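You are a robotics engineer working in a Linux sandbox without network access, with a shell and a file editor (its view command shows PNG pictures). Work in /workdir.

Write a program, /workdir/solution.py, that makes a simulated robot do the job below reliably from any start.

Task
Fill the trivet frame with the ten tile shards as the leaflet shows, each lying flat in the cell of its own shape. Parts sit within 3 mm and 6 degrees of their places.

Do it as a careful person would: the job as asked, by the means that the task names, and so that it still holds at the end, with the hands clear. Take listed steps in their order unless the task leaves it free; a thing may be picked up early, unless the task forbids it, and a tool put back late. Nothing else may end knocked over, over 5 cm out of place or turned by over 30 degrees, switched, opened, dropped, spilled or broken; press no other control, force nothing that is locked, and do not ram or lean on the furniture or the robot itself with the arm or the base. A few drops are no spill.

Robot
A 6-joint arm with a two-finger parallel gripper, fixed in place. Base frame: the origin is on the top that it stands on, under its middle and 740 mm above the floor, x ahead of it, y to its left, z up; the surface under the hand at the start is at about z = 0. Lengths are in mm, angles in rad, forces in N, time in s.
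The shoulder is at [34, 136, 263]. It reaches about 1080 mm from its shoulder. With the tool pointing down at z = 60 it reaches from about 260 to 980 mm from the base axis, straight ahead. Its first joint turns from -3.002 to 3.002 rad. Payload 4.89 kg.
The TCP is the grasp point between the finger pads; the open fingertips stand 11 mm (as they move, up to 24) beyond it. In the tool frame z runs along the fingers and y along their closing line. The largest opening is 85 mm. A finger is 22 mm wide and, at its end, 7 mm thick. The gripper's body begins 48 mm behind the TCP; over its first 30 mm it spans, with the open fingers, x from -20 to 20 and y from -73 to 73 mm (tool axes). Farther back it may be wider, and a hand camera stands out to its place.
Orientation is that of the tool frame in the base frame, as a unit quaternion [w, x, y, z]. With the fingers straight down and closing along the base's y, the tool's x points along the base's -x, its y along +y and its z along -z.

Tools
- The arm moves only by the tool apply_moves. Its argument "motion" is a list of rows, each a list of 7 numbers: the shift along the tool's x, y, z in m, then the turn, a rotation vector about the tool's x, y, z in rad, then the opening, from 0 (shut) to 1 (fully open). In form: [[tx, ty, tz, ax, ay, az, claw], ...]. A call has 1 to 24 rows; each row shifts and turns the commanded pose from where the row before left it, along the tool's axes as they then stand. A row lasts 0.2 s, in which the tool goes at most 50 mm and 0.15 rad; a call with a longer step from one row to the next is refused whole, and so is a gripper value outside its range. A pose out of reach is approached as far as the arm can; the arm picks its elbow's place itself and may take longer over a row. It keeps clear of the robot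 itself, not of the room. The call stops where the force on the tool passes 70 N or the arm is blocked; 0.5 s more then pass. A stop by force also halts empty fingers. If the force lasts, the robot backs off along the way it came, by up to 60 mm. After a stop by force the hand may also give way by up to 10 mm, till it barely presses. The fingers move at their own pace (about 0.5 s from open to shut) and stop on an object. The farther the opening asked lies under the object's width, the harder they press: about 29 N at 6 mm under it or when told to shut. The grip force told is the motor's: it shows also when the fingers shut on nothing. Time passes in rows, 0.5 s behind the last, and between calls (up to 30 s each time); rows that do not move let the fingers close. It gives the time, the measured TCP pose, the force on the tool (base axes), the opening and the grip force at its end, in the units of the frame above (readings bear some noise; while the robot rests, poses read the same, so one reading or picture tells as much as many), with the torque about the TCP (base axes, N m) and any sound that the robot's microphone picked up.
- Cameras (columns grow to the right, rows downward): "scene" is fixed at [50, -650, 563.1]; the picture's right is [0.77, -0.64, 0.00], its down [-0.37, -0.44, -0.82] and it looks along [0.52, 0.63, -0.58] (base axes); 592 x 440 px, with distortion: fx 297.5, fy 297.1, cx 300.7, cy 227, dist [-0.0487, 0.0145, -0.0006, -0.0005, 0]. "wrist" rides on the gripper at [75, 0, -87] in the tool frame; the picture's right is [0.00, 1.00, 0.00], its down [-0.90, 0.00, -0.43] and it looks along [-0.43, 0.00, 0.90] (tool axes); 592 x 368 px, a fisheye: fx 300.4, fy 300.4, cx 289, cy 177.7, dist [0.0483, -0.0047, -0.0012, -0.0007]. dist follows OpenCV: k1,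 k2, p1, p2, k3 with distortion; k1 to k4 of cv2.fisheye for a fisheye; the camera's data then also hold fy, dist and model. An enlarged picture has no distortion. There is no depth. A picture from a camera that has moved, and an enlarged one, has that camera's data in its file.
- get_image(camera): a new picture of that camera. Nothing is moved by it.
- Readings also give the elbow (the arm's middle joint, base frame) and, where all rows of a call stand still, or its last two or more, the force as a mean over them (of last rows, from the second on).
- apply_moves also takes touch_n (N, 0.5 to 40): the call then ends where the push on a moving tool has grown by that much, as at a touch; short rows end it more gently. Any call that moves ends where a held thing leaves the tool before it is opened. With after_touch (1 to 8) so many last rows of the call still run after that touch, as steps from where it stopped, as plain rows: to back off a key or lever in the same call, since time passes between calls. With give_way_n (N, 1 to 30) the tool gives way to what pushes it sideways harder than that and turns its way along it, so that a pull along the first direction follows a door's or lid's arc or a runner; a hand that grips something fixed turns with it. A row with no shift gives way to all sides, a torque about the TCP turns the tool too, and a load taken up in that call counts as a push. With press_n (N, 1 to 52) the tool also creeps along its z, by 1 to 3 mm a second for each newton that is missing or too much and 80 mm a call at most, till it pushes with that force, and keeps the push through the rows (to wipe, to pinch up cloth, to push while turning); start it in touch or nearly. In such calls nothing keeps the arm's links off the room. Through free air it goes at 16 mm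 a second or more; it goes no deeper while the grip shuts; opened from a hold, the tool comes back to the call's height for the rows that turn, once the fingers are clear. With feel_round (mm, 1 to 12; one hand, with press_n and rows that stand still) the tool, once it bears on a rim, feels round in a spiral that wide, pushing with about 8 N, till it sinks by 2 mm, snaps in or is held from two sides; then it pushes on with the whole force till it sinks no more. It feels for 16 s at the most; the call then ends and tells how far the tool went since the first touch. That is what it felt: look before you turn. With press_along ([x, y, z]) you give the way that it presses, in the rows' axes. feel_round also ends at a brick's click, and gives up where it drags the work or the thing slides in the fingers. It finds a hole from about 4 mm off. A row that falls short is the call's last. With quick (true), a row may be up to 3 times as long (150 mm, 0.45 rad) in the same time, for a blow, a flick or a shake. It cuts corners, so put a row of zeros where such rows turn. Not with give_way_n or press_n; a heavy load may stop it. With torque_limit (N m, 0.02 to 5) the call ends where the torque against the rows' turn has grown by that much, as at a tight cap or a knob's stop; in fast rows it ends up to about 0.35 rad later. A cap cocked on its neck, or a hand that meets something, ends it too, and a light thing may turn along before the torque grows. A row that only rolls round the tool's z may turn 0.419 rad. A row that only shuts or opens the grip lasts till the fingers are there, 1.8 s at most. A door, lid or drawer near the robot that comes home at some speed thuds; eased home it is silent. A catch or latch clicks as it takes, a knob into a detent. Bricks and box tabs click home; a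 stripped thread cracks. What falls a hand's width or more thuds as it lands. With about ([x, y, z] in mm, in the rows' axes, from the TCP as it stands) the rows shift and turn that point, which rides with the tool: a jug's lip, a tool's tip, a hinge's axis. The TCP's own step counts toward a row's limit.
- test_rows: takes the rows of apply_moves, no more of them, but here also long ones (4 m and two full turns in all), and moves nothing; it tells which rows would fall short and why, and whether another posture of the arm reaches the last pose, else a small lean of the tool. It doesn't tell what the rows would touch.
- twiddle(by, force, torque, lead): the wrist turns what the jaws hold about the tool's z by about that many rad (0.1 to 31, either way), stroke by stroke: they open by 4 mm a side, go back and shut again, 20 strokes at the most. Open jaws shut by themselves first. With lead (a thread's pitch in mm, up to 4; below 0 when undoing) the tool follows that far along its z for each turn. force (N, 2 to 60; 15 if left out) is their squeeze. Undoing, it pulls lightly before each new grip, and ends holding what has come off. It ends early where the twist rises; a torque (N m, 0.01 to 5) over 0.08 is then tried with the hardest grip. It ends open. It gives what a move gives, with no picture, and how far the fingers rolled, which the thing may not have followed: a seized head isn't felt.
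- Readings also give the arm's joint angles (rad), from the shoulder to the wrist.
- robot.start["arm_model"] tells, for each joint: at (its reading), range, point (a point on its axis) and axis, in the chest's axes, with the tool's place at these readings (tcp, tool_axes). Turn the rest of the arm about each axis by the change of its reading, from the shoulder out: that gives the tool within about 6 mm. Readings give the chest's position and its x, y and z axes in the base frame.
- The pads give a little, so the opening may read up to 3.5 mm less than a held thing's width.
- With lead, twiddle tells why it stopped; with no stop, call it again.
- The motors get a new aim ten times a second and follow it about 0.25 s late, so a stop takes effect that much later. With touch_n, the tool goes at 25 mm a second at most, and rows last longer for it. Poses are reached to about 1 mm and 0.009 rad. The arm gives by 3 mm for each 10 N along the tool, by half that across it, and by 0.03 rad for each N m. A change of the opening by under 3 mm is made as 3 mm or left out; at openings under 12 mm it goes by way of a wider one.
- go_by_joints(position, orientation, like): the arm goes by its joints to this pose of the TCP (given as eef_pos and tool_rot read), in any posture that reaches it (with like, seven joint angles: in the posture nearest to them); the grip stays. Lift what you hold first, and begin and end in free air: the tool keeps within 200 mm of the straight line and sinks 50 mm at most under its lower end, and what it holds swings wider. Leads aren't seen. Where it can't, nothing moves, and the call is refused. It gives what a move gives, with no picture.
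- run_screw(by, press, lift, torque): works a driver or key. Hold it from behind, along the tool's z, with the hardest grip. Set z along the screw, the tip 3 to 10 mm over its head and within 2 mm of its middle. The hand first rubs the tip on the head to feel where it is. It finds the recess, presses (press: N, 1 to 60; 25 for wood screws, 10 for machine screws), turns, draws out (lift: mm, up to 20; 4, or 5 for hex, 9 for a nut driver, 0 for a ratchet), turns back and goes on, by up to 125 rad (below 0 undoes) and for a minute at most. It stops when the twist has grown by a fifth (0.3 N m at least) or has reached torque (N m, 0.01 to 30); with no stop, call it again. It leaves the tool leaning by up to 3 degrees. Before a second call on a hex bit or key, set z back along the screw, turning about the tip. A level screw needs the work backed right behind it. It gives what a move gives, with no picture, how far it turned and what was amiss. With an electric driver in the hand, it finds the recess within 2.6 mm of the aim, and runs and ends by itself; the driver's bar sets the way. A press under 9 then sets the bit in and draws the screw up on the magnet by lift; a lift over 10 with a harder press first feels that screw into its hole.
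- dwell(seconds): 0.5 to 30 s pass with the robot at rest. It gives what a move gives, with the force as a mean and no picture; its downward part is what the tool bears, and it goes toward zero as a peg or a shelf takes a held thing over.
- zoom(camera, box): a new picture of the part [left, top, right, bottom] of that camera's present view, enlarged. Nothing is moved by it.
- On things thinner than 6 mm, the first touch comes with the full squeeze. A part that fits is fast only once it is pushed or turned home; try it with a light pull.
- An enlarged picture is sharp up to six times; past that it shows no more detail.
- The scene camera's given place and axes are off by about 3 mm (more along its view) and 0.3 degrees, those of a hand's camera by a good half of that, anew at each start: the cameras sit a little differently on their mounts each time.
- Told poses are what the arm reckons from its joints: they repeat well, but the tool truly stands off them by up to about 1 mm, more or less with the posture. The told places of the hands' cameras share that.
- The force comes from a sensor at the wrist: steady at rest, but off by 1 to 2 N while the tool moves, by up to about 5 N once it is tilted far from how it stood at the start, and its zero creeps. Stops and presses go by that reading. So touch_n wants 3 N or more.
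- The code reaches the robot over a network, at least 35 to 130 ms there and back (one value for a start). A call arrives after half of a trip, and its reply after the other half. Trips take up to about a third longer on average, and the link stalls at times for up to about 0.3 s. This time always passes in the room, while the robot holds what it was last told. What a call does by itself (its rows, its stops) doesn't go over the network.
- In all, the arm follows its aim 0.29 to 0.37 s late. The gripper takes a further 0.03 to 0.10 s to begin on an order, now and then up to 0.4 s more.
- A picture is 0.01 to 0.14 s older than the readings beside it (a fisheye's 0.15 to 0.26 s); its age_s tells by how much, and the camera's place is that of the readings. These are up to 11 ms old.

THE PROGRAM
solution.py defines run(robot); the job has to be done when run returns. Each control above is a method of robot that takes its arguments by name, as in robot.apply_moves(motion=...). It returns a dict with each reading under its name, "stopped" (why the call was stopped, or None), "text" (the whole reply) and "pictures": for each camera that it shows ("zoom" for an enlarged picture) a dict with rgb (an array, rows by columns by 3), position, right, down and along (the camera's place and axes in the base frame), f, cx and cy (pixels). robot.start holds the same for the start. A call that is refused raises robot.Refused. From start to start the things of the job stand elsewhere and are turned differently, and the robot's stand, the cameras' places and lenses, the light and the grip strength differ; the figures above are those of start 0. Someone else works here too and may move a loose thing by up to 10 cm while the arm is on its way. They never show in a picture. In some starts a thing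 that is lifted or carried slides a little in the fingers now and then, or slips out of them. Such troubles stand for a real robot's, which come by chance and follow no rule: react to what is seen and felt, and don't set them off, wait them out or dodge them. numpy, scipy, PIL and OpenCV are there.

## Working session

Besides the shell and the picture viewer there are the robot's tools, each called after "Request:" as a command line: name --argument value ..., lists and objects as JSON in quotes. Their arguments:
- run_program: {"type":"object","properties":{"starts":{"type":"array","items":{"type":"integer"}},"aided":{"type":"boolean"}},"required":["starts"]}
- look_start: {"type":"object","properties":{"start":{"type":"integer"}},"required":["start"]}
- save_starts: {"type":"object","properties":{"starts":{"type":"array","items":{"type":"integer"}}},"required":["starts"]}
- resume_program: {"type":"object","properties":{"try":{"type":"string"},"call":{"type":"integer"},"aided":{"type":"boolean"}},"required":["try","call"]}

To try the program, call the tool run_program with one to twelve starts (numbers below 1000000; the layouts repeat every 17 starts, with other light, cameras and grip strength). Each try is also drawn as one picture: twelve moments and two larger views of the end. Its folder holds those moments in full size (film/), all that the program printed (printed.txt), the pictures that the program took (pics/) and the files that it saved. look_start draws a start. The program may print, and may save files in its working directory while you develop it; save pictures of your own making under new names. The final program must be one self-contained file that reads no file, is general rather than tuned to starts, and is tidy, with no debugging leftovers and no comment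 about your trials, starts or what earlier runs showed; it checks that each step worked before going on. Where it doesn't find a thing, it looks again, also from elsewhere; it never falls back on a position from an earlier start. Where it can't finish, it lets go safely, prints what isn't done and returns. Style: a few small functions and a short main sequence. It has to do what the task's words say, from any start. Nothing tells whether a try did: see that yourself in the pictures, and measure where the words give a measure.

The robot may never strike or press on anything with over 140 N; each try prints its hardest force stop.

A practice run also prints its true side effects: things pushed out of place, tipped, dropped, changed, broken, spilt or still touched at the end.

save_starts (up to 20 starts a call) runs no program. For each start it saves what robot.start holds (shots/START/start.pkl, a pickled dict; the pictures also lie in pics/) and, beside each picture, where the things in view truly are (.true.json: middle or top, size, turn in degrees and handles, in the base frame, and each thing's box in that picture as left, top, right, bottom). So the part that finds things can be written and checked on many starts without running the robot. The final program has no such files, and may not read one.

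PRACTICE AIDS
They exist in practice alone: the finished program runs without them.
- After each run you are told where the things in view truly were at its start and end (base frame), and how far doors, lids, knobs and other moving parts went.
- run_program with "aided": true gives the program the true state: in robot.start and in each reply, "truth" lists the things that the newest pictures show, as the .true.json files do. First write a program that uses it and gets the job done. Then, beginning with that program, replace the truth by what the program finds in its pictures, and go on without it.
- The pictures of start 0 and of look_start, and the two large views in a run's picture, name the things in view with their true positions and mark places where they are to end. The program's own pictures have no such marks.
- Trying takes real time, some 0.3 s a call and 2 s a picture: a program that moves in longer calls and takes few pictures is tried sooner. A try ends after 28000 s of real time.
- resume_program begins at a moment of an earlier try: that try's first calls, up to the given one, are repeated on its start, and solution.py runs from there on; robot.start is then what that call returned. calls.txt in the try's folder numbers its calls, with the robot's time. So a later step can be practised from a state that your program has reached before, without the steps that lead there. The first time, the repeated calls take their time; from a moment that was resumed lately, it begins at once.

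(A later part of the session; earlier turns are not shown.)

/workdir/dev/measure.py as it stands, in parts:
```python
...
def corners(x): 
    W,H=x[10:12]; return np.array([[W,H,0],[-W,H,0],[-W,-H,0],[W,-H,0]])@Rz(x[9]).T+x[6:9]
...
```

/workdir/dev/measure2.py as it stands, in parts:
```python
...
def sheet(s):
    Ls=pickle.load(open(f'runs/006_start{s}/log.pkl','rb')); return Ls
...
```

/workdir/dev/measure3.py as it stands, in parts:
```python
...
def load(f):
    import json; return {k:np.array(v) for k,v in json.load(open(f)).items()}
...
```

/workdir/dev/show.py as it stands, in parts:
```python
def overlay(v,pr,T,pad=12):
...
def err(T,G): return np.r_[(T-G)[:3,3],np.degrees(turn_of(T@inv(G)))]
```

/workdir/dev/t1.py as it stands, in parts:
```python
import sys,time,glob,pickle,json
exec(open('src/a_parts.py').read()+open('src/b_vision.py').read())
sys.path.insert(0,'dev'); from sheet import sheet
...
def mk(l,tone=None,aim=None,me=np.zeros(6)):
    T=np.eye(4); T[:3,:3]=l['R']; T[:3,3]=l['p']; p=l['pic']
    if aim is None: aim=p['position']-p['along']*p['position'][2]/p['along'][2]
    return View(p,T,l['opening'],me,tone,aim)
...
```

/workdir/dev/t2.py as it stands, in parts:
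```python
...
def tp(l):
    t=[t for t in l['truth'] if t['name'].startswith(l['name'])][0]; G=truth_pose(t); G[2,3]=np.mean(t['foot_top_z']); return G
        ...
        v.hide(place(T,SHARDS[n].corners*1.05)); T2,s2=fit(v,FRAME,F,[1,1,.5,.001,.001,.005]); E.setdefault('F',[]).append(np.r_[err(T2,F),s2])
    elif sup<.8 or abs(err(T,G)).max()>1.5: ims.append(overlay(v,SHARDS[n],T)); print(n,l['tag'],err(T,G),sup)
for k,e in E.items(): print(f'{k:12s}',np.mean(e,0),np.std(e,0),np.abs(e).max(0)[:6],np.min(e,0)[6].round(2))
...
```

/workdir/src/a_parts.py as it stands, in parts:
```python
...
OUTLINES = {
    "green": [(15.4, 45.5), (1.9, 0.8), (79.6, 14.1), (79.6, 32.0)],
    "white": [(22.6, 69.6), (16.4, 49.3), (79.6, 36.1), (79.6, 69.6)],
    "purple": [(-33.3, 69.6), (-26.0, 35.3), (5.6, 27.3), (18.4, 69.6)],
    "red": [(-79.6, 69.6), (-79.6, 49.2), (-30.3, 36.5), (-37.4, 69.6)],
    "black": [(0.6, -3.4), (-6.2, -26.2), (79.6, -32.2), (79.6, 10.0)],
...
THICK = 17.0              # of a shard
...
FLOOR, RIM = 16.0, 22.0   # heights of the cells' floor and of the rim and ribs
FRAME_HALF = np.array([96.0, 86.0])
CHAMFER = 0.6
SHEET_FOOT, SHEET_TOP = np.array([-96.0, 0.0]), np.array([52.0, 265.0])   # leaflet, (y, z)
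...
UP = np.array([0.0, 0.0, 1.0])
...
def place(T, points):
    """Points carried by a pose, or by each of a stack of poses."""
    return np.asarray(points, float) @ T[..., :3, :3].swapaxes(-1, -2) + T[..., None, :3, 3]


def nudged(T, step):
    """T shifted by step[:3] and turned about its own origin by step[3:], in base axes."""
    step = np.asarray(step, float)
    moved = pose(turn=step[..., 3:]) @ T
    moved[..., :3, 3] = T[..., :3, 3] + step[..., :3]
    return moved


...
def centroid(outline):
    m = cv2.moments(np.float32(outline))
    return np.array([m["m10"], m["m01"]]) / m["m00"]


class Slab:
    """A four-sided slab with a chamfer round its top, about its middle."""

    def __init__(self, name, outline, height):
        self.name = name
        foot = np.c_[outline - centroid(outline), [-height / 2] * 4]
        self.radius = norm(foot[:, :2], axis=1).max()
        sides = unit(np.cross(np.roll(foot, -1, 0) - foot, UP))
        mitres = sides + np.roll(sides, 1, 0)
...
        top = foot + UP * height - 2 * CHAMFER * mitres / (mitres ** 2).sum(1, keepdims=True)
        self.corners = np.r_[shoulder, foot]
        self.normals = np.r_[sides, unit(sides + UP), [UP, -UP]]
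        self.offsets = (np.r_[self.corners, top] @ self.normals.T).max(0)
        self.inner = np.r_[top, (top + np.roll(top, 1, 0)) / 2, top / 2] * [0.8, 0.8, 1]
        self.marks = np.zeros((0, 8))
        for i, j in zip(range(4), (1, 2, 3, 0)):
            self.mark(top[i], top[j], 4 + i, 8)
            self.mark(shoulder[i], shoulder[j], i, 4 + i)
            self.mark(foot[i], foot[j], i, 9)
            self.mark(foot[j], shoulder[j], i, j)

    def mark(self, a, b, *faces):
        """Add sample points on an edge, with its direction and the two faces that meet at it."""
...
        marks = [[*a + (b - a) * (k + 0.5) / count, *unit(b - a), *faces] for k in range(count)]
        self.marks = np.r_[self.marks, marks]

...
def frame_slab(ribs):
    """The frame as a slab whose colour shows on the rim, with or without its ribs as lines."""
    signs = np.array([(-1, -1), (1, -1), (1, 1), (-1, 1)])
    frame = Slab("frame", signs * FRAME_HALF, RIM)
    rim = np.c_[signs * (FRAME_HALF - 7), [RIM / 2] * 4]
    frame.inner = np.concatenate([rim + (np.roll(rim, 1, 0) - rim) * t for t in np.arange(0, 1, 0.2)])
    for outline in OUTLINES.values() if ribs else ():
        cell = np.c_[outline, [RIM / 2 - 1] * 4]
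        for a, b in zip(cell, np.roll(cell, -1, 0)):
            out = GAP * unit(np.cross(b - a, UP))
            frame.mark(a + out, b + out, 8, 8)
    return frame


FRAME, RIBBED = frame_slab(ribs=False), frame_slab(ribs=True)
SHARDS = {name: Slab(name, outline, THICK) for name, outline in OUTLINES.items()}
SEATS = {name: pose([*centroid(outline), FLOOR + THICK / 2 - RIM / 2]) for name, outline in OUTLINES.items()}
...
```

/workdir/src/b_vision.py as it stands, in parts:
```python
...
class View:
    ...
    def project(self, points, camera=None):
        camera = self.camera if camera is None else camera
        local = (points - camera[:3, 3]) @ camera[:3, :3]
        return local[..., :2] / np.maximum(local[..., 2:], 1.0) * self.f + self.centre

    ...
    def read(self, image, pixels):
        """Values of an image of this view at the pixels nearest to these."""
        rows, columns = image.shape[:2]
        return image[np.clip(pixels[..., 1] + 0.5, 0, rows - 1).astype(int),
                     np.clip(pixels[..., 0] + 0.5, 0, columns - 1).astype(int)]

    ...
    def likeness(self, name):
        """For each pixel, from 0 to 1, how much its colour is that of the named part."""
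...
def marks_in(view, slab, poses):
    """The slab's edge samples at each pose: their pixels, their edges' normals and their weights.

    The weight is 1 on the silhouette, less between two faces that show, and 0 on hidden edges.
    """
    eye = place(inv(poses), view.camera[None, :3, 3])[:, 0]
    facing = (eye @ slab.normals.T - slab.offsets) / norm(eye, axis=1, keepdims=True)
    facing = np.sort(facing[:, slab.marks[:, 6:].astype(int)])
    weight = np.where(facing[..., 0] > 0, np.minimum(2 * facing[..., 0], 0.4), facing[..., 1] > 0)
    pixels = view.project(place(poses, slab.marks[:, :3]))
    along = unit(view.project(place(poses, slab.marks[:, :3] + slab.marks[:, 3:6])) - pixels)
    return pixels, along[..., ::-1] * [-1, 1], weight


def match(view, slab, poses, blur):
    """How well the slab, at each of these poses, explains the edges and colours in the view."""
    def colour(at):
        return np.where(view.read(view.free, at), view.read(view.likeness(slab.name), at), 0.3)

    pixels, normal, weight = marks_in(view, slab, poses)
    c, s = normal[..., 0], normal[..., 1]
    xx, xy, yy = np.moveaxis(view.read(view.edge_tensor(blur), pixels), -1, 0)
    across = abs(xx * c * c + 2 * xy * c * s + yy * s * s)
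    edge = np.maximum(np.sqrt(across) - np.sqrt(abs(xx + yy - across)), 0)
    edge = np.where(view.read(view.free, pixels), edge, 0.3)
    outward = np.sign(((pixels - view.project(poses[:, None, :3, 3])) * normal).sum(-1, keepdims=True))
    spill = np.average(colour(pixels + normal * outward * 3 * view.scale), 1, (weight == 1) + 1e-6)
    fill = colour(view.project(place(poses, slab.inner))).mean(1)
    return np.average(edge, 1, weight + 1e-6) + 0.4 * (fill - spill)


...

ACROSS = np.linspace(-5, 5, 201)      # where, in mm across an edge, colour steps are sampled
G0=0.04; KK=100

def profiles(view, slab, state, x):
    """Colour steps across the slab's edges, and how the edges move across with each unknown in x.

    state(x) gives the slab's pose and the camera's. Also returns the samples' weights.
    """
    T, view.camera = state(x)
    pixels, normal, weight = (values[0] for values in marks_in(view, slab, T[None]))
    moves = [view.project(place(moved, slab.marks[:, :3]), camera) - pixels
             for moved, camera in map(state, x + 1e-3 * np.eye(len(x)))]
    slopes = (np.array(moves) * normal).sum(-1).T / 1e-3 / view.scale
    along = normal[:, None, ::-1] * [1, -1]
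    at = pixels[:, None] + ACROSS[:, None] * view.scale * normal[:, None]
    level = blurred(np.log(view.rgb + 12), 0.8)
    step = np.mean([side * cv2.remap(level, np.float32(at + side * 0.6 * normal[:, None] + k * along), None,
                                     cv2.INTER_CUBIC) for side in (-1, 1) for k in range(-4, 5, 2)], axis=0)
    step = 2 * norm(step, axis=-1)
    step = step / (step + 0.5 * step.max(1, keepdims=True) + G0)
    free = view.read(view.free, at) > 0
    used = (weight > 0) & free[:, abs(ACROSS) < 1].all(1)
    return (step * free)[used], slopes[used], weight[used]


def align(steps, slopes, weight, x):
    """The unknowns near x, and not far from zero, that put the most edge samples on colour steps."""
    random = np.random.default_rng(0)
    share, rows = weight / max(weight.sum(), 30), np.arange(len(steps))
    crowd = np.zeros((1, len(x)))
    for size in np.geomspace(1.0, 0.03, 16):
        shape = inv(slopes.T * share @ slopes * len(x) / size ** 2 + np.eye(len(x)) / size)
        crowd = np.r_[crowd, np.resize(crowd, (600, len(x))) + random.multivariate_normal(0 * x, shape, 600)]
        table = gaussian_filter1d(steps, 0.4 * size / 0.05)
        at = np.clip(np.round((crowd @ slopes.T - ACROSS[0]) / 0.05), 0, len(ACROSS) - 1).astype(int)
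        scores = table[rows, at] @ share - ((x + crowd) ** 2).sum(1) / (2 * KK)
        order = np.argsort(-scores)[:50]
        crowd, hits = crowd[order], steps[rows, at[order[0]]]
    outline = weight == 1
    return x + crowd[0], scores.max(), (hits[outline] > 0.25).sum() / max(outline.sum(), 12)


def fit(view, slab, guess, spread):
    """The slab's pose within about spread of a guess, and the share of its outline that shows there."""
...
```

View /workdir/view/a.png

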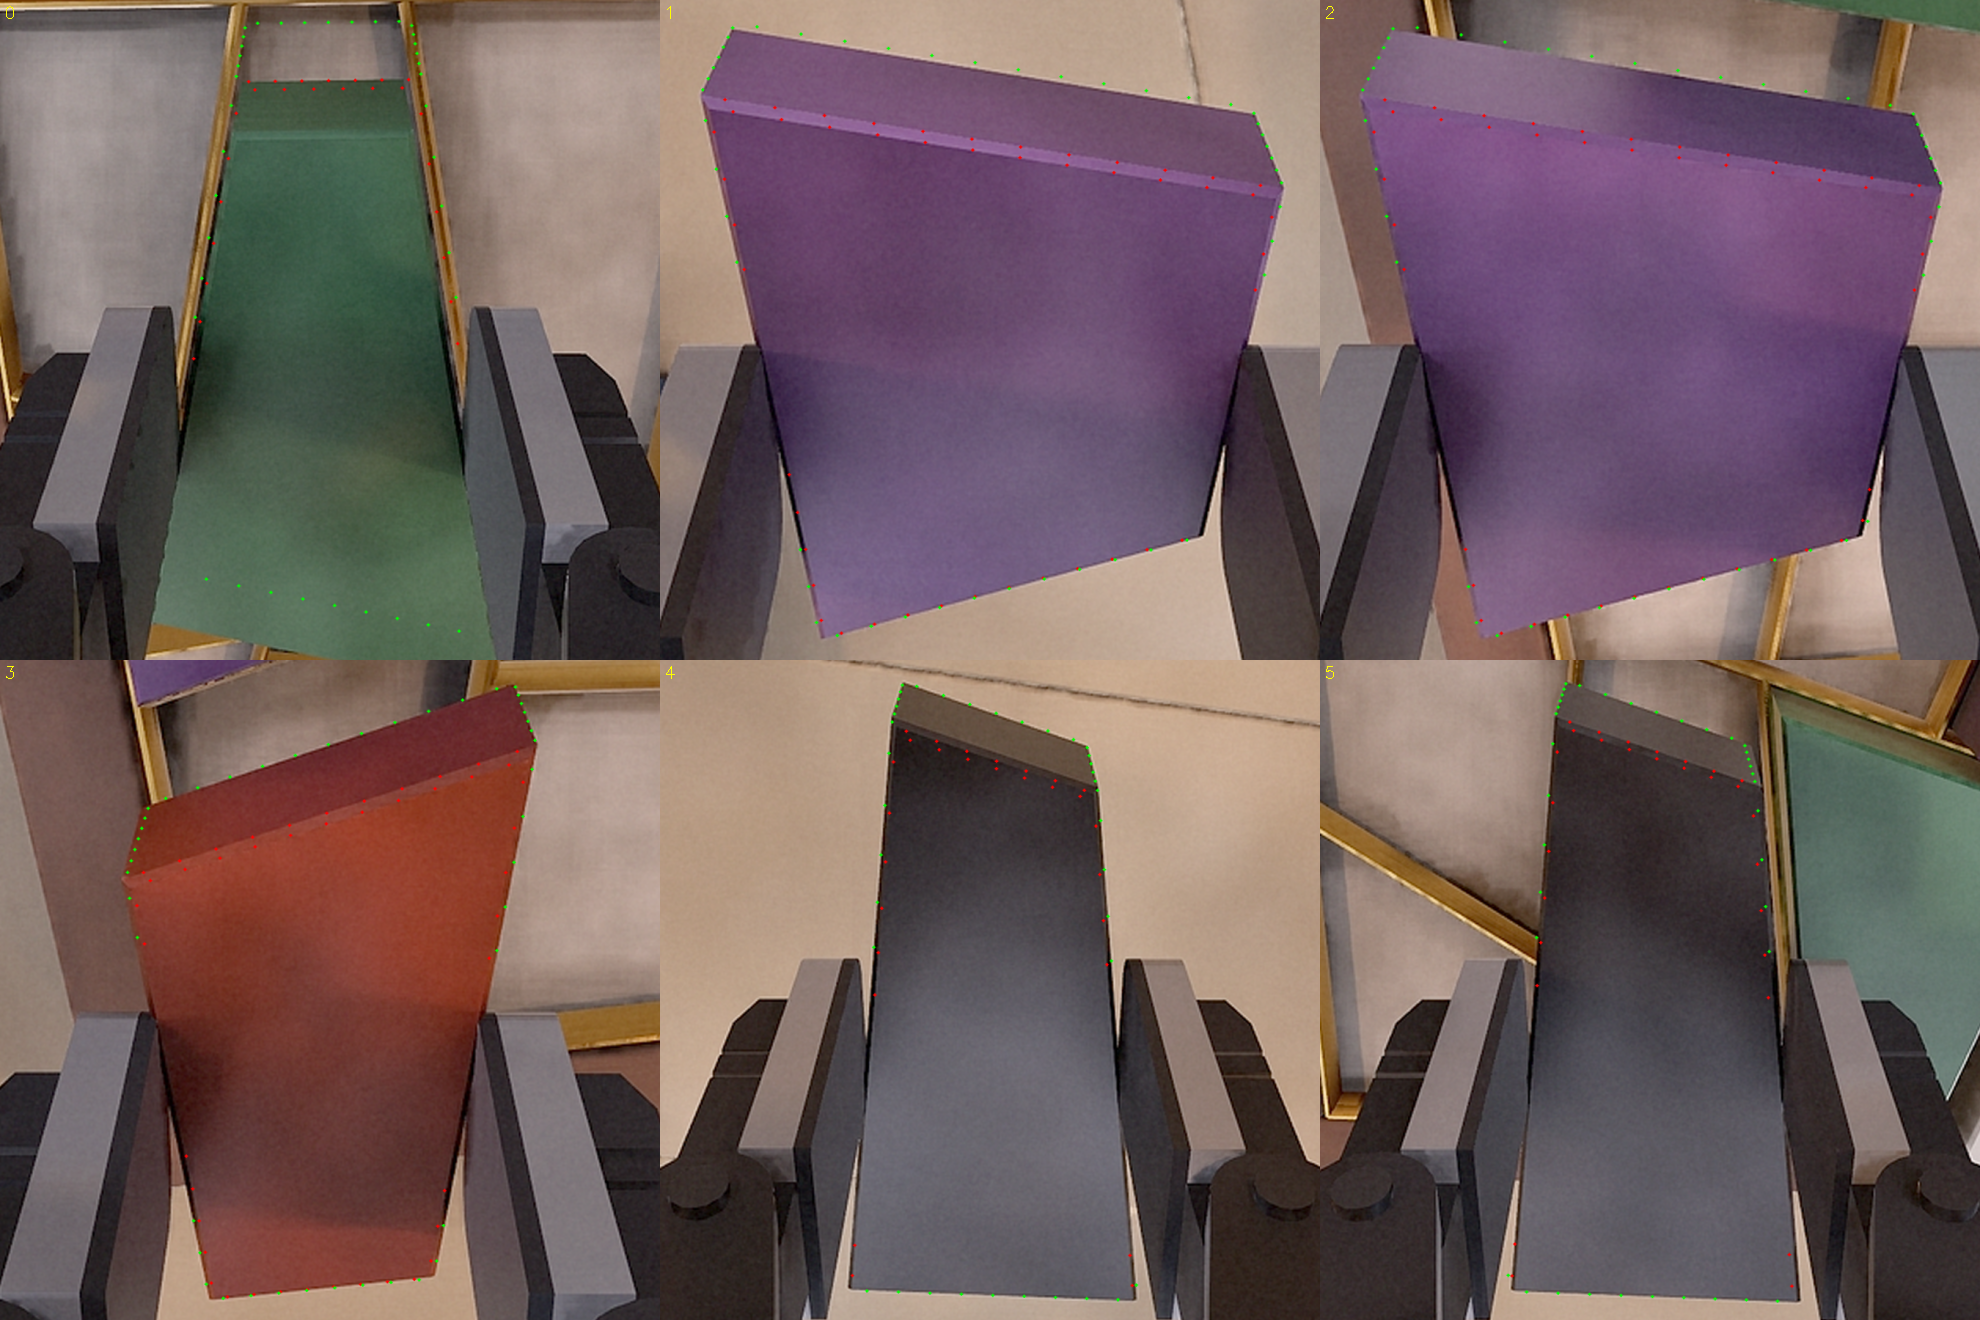

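```bash
cd /workdir && cat > /tmp/l.py <<'E'
exec(open('dev/t1.py').read().split("if __name__")[0])
L=pickle.load(open('runs/004_start2/log.pkl','rb'))
ims=[l['pic']['rgb'][:,:,::-1].copy() for l in L if l['tag'] in('close','detail')]
print([(l['tag'],l['p'].round()) for l in L])
sheet(ims[:9],'view/a.png',5,400)
E
python3 /tmp/l.py
```

```text
[('close', array([ 540., -331.,   81.])), ('close', array([ 449., -330.,   81.])), ('close', array([ 450., -257.,   82.])), ('close', array([ 541., -258.,   81.])), ('close', array([ 495., -295.,   82.])), ('detail', array([ 495., -295.,   82.])), ('detail', array([ 464., -294.,   80.])), ('detail', array([ 464., -294.,   80.])), ('detail', array([ 464., -294.,   80.])), ('fingers', array([ 300., -200.,   60.])), ('fingers', array([ 301., -200.,   60.])), ('fingers', array([ 300., -201.,   60.])), ('fingers', array([ 300., -200.,   60.])), ('fingers', array([ 300., -200.,   60.])), ('fingers', array([ 300., -201.,   60.]))]
```

View /workdir/view/a.png

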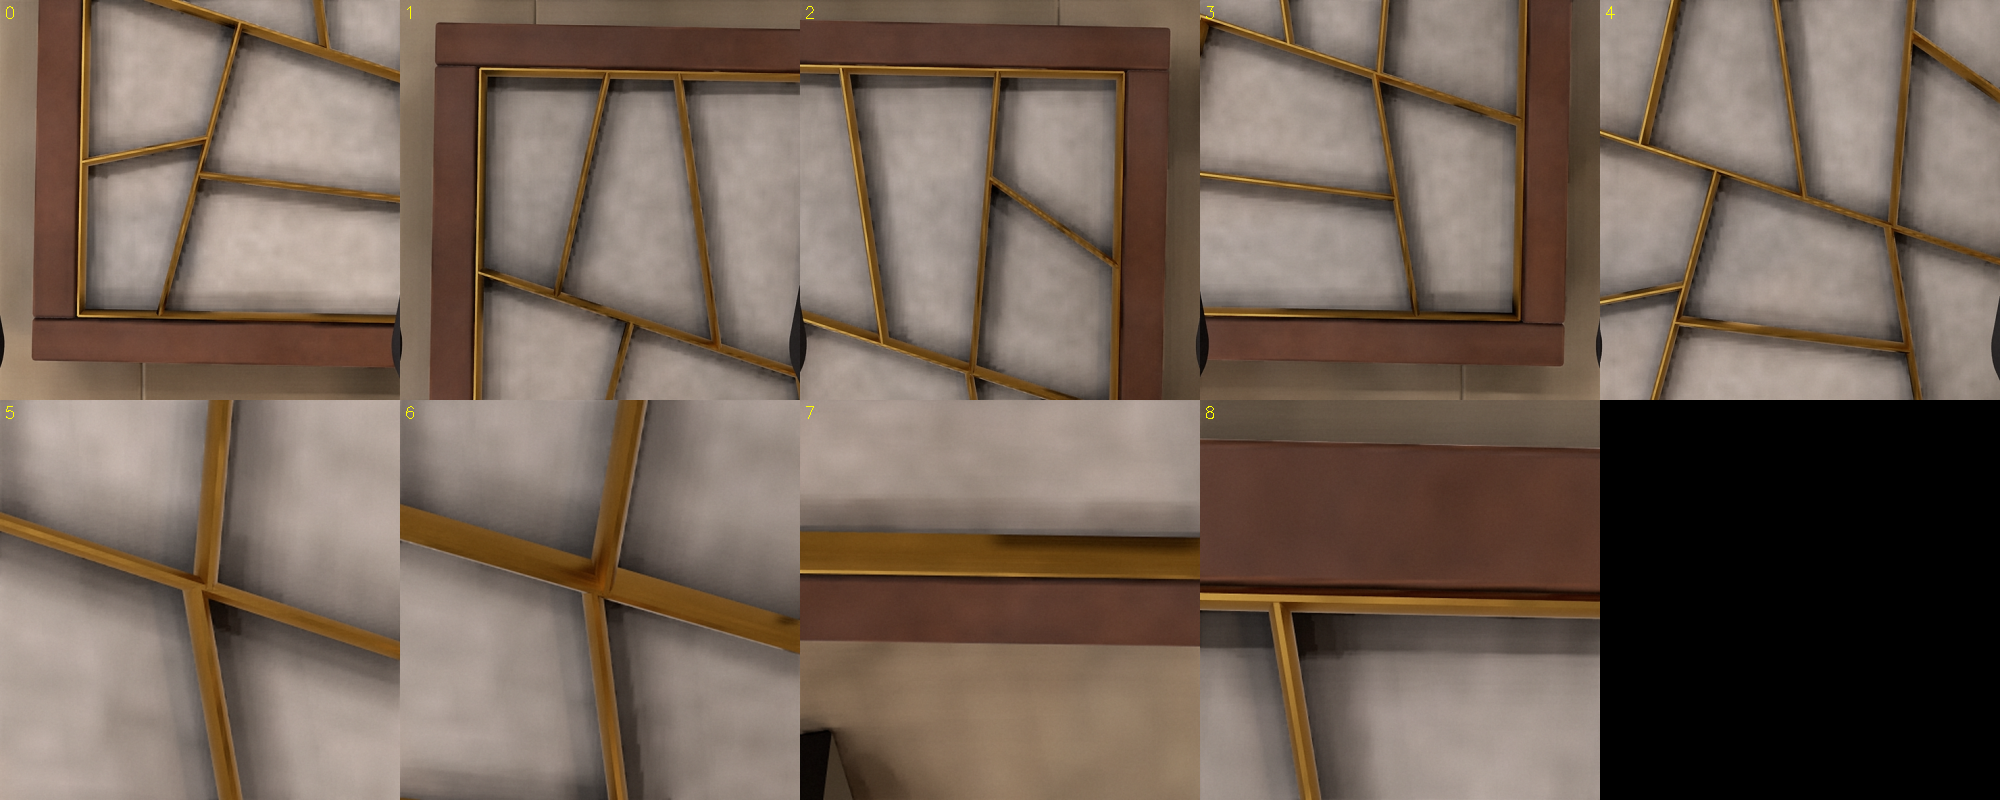

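```bash
cd /workdir && cat > /tmp/l3.py <<'E'
exec(open('dev/t2.py').read().split("rng=")[0])
rows=[]
o=np.arange(-3,5.1,.25)
for l in L:
    if l['tag'] not in('lift','pre'): continue
    n=l['name']; v=mk(l,tone,l['aim'],me); sl=Slab(n,OUTLINES[n],17); sl.marks=sl.marks[(sl.marks[:,7]!=9)&(abs(sl.marks[:,5])<.5)]
    T,sup=fit(v,sl,tp(l),np.array([1.5,1.5,.7,.004,.004,.02])); lv=np.log(v.rgb+12)
    for i in range(4):
        a,b=place(T,sl.corners[[4+i,4+(i+1)%4]]); nr=T[:3,:3]@sl.normals[i]; e=v.camera[:3,3]-(a+b)/2; ang=np.degrees(np.arctan2(e@nr,e[2]))
        if ang<8: continue
        pts=a+(b-a)*np.linspace(.15,.85,60)[:,None,None]+o[None,:,None]*UP
        pr=cv2.remap(lv,np.float32(v.project(pts)),None,cv2.INTER_CUBIC).mean(0); g=norm(np.gradient(pr,axis=0),axis=1)
        rows.append((round(ang),o[np.argmax(g)],l['tag'],n))
for r in sorted(rows): print(*r,end=' | ')
E
python3 /tmp/l3.py
```

```text
0.471 [-1.32  0.12  1.91] [ 1.42 -1.14 -0.2 ] [ 530.53 -220.49   11.3 ] [ 0.47 -0.07 -0.25] 1.245166301727295 0.905982905982906
9 1.0 pre grey | 12 1.75 pre black | 12 2.0 pre blue | 13 -1.75 pre yellow | 13 1.25 lift grey | 14 1.0 pre green | 14 1.5 pre red | 15 1.5 pre purple | 16 1.25 pre white | 16 1.5 pre orange | 16 1.75 lift blue | 16 2.0 lift black | 18 -1.25 lift yellow | 19 0.75 lift green | 19 1.5 lift red | 20 1.5 lift purple | 20 2.0 pre pink | 22 1.5 lift white | 22 2.0 lift orange | 27 1.5 lift pink | 
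```

```bash
cd /workdir && python3 - <<'E'
s=open('src/a_parts.py').read()
s=s.replace('''    """A four-sided slab with a chamfer round its top, about its middle."""

    def __init__(self, name, outline, height):
        self.name = name
        foot = np.c_[outline - centroid(outline), [-height / 2] * 4]
''','''    """A four-sided slab with chamfered edges, about its middle."""

    def __init__(self, name, outline, height, undercut):
        self.name = name
        base = np.c_[outline - centroid(outline), [-height / 2] * 4]
        foot, shoulder = base + UP * undercut, base + UP * (height - CHAMFER)
''').replace('''        shoulder = foot + UP * (height - CHAMFER)
        top = foot + UP''','''        top = base + UP''').replace("self.corners = np.r_[shoulder, foot]","self.corners = np.r_[base + UP * height, base]")
s=s.replace("(np.r_[self.corners, top] @","(np.r_[base, shoulder, top] @").replace("FRAME_HALF, RIM)","FRAME_HALF, RIM, CHAMFER)").replace("outline, THICK)","outline, THICK, UNDERCUT)").replace("CHAMFER = 0.6","CHAMFER, UNDERCUT = 0.6, 1.5   # round the top edges, and round a shard's foot")
s=s.replace("count = int(np.sqrt(norm(b - a) * 120 / self.radius))","count = int(np.sqrt(norm((b - a) * [1, 1, 0.15]) * 120 / self.radius))")
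open('src/a_parts.py','w').write(s)
s=open('src/b_vision.py').read()
s=s.replace("""    return pixels, along[..., ::-1] * [-1, 1], weight
""","""    normal = along[..., ::-1] * [-1, 1]
    outward = ((pixels - view.project(poses[:, None, :3, 3])) * normal).sum(-1, keepdims=True)
    return pixels, normal * np.sign(outward), weight
""").replace("their edges' normals and","their outward normals and")
s=s.replace("""    outward = np.sign(((pixels - view.project(poses[:, None, :3, 3])) * normal).sum(-1, keepdims=True))
    spill = np.average(colour(pixels + normal * outward * 3""","""    spill = np.average(colour(pixels + normal * 3""")
s=s.replace("np.linspace(-5, 5, 201)","np.linspace(-8, 8, 321)")
s=s.replace("""    free = view.read(view.free, at) > 0
    used""","""    colour = view.read(view.likeness(slab.name), at)
    step[:, 25:-25] += CW * (weight[:, None] == 1) * (colour[:, :-50] - colour[:, 50:])
    free = view.read(view.free, at) > 0
    used""").replace("G0=0.04;","CW=0.2; S0=2.; G0=0.04;").replace("np.geomspace(1.0, 0.03, 16)","np.geomspace(S0, 0.03, 18)").replace("np.eye(len(x)) / size)","np.eye(len(x)) / min(size, 1))")
open('src/b_vision.py','w').write(s)
s=open('dev/t2.py').read()
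s=s.replace("rng=np","exec(sys.argv[1] if len(sys.argv)>1 else '')\nrng=np").replace("for l in L:\n    if l['tag']=='end'","for l in L*2:\n    if l['tag']=='end'").replace("abs(err(T,G)).max()>1.5","abs(err(T,G)).max()>2").replace("sup<.8","sup<.7")
open('dev/t2.py','w').write(s)
E
python3 dev/t2.py & python3 dev/t2.py "CW=0" > /tmp/o2; wait; cat /tmp/o2
```

```text
0.545 [-1.43  0.07  1.91] [ 0.47 -0.44  0.14] [ 530.36 -220.44   11.38] [ 1.13 -0.11 -1.17] 3.2605862617492676 0.9201183431952663
black seated [ 5.05  0.55 -0.7   0.04 -0.16  0.16] 0.75
pre          [ 0.71 -0.56  0.44 -0.05 -0.1  -0.18  0.98] [0.23 0.15 0.63 0.21 0.3  0.25 0.04] [0.96 0.84 1.52 0.45 0.63 0.56] 0.9
lift         [ 0.48 -0.51  0.52  0.16 -0.2  -0.13  0.99] [0.31 0.23 0.53 0.48 0.37 0.22 0.02] [0.94 0.94 1.5  1.4  0.8  0.41] 0.95
hover        [ 0.57 -0.64  0.65  0.41  0.01  0.01  1.  ] [0.42 0.3  0.39 0.41 0.48 0.29 0.01] [1.34 1.26 1.31 1.09 0.9  0.61] 0.97
dhover       [ 0.31 -0.03 -0.34 -0.06  0.11 -0.03  1.  ] [0.62 0.47 0.42 0.37 0.29 0.26 0.01] [1.06 0.91 1.18 0.94 0.85 0.54] 0.97
hoverframe   [ 0.56 -0.57  0.62  0.64 -0.    0.09  1.  ] [0.36 0.39 0.36 0.71 0.46 0.5  0.01] [1.13 1.26 1.32 2.77 0.93 1.3 ] 0.96
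dhoverframe  [ 0.36 -0.03 -0.31 -0.19  0.05 -0.1   1.  ] [0.6  0.51 0.43 0.97 0.38 0.55 0.01] [1.23 1.12 0.91 2.7  0.62 1.26] 0.96
F            [ 0.11  0.    0.01  0.   -0.    0.03  0.95] [0.28 0.17 0.27 0.01 0.01 0.04 0.09] [0.74 0.34 0.67 0.01 0.02 0.12] 0.71
seated       [ 0.55 -0.51  0.82  0.12 -0.16 -0.09  0.96] [1.11 0.39 0.61 0.24 0.29 0.23 0.06] [5.05 1.06 1.7  0.63 0.57 0.41] 0.75
0.2723276615142822
0.545 [-1.43  0.07  1.91] [ 0.47 -0.44  0.14] [ 530.36 -220.44   11.38] [ 1.13 -0.11 -1.17] 3.2149248123168945 0.9201183431952663
black seated [ 5.01  0.55 -0.67  0.04 -0.17  0.14] 0.7291666666666666
black seated [ 5.09  0.57 -0.63  0.05 -0.09  0.11] 0.7083333333333334
pre          [ 0.7  -0.57  0.46 -0.07 -0.09 -0.18  0.97] [0.22 0.15 0.63 0.23 0.28 0.26 0.04] [1.01 0.88 1.47 0.51 0.7  0.55] 0.88
lift         [ 0.49 -0.54  0.54  0.09 -0.17 -0.12  0.98] [0.32 0.25 0.55 0.44 0.43 0.21 0.03] [0.97 0.93 1.58 1.19 0.76 0.44] 0.9
hover        [ 0.59 -0.62  0.57  0.37  0.01  0.02  0.95] [0.47 0.29 0.39 0.43 0.51 0.33 0.05] [1.31 1.18 1.22 1.08 0.87 0.64] 0.86
dhover       [ 0.24  0.02 -0.25 -0.09  0.08 -0.02  0.95] [0.59 0.49 0.32 0.33 0.3  0.19 0.05] [1.07 0.92 1.14 0.97 1.16 0.58] 0.86
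hoverframe   [ 0.56 -0.57  0.7   0.57 -0.02  0.09  0.98] [0.39 0.41 0.38 0.72 0.43 0.51 0.04] [1.26 1.35 1.38 3.   1.01 1.41] 0.88
dhoverframe  [ 0.4   0.01 -0.38 -0.15  0.1  -0.09  0.98] [0.63 0.5  0.45 0.88 0.34 0.5  0.04] [1.22 1.04 1.04 2.95 0.62 1.43] 0.88
F            [ 0.07 -0.03 -0.01  0.01 -0.    0.01  0.94] [0.26 0.18 0.28 0.   0.01 0.08 0.08] [0.72 0.34 0.67 0.01 0.02 0.2 ] 0.71
seated       [ 0.76 -0.48  0.74  0.12 -0.17 -0.11  0.95] [1.48 0.44 0.71 0.22 0.3  0.23 0.08] [5.09 1.06 1.8  0.49 0.6  0.48] 0.71
0.25638771057128906
```

```bash
cd /workdir && cat > /tmp/l3.py <<'E'
exec(open('dev/t2.py').read().split("rng=")[0])
ims=[]
for l in L:
    if l['tag']=='seated' and l['name'] in('black','grey','red'):
        n=l['name']; v=mk(l,tone,l['aim'],me); G=nudged(tp(l),[.5,-.5,.5,0,0,0])
        for g,sp in ((G,[.5,.5,.3,.003,.003,.01]),(nudged(G,[4,0,0,0,0,0]),[3,3,.7,.01,.01,.06])):
            T,s=fit(v,SHARDS[n],g,np.array(sp)); print(n,err(T,G),s); ims.append(overlay(v,SHARDS[n],T,40))
sheet(ims,'view/a.png',3,660)
E
python3 /tmp/l3.py
```

```text
0.545 [-1.43  0.07  1.91] [ 0.47 -0.44  0.14] [ 530.36 -220.44   11.38] [ 1.13 -0.11 -1.17] 1.93603515625 0.9201183431952663
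red [ 0.27 -0.09 -0.07 -0.01  0.01 -0.01] 1.0
red [ 0.28 -0.08 -0.07  0.02 -0.1  -0.04] 1.0
black [ 0.1   0.46  0.46 -0.06  0.11  0.26] 0.8958333333333334
black [ 0.25  0.47  0.86 -0.06  0.15  0.28] 0.8541666666666666
grey [-0.1   0.36  0.45  0.11  0.   -0.17] 0.94
grey [-0.07  0.35  0.48  0.43 -0.04 -0.19] 0.94
```

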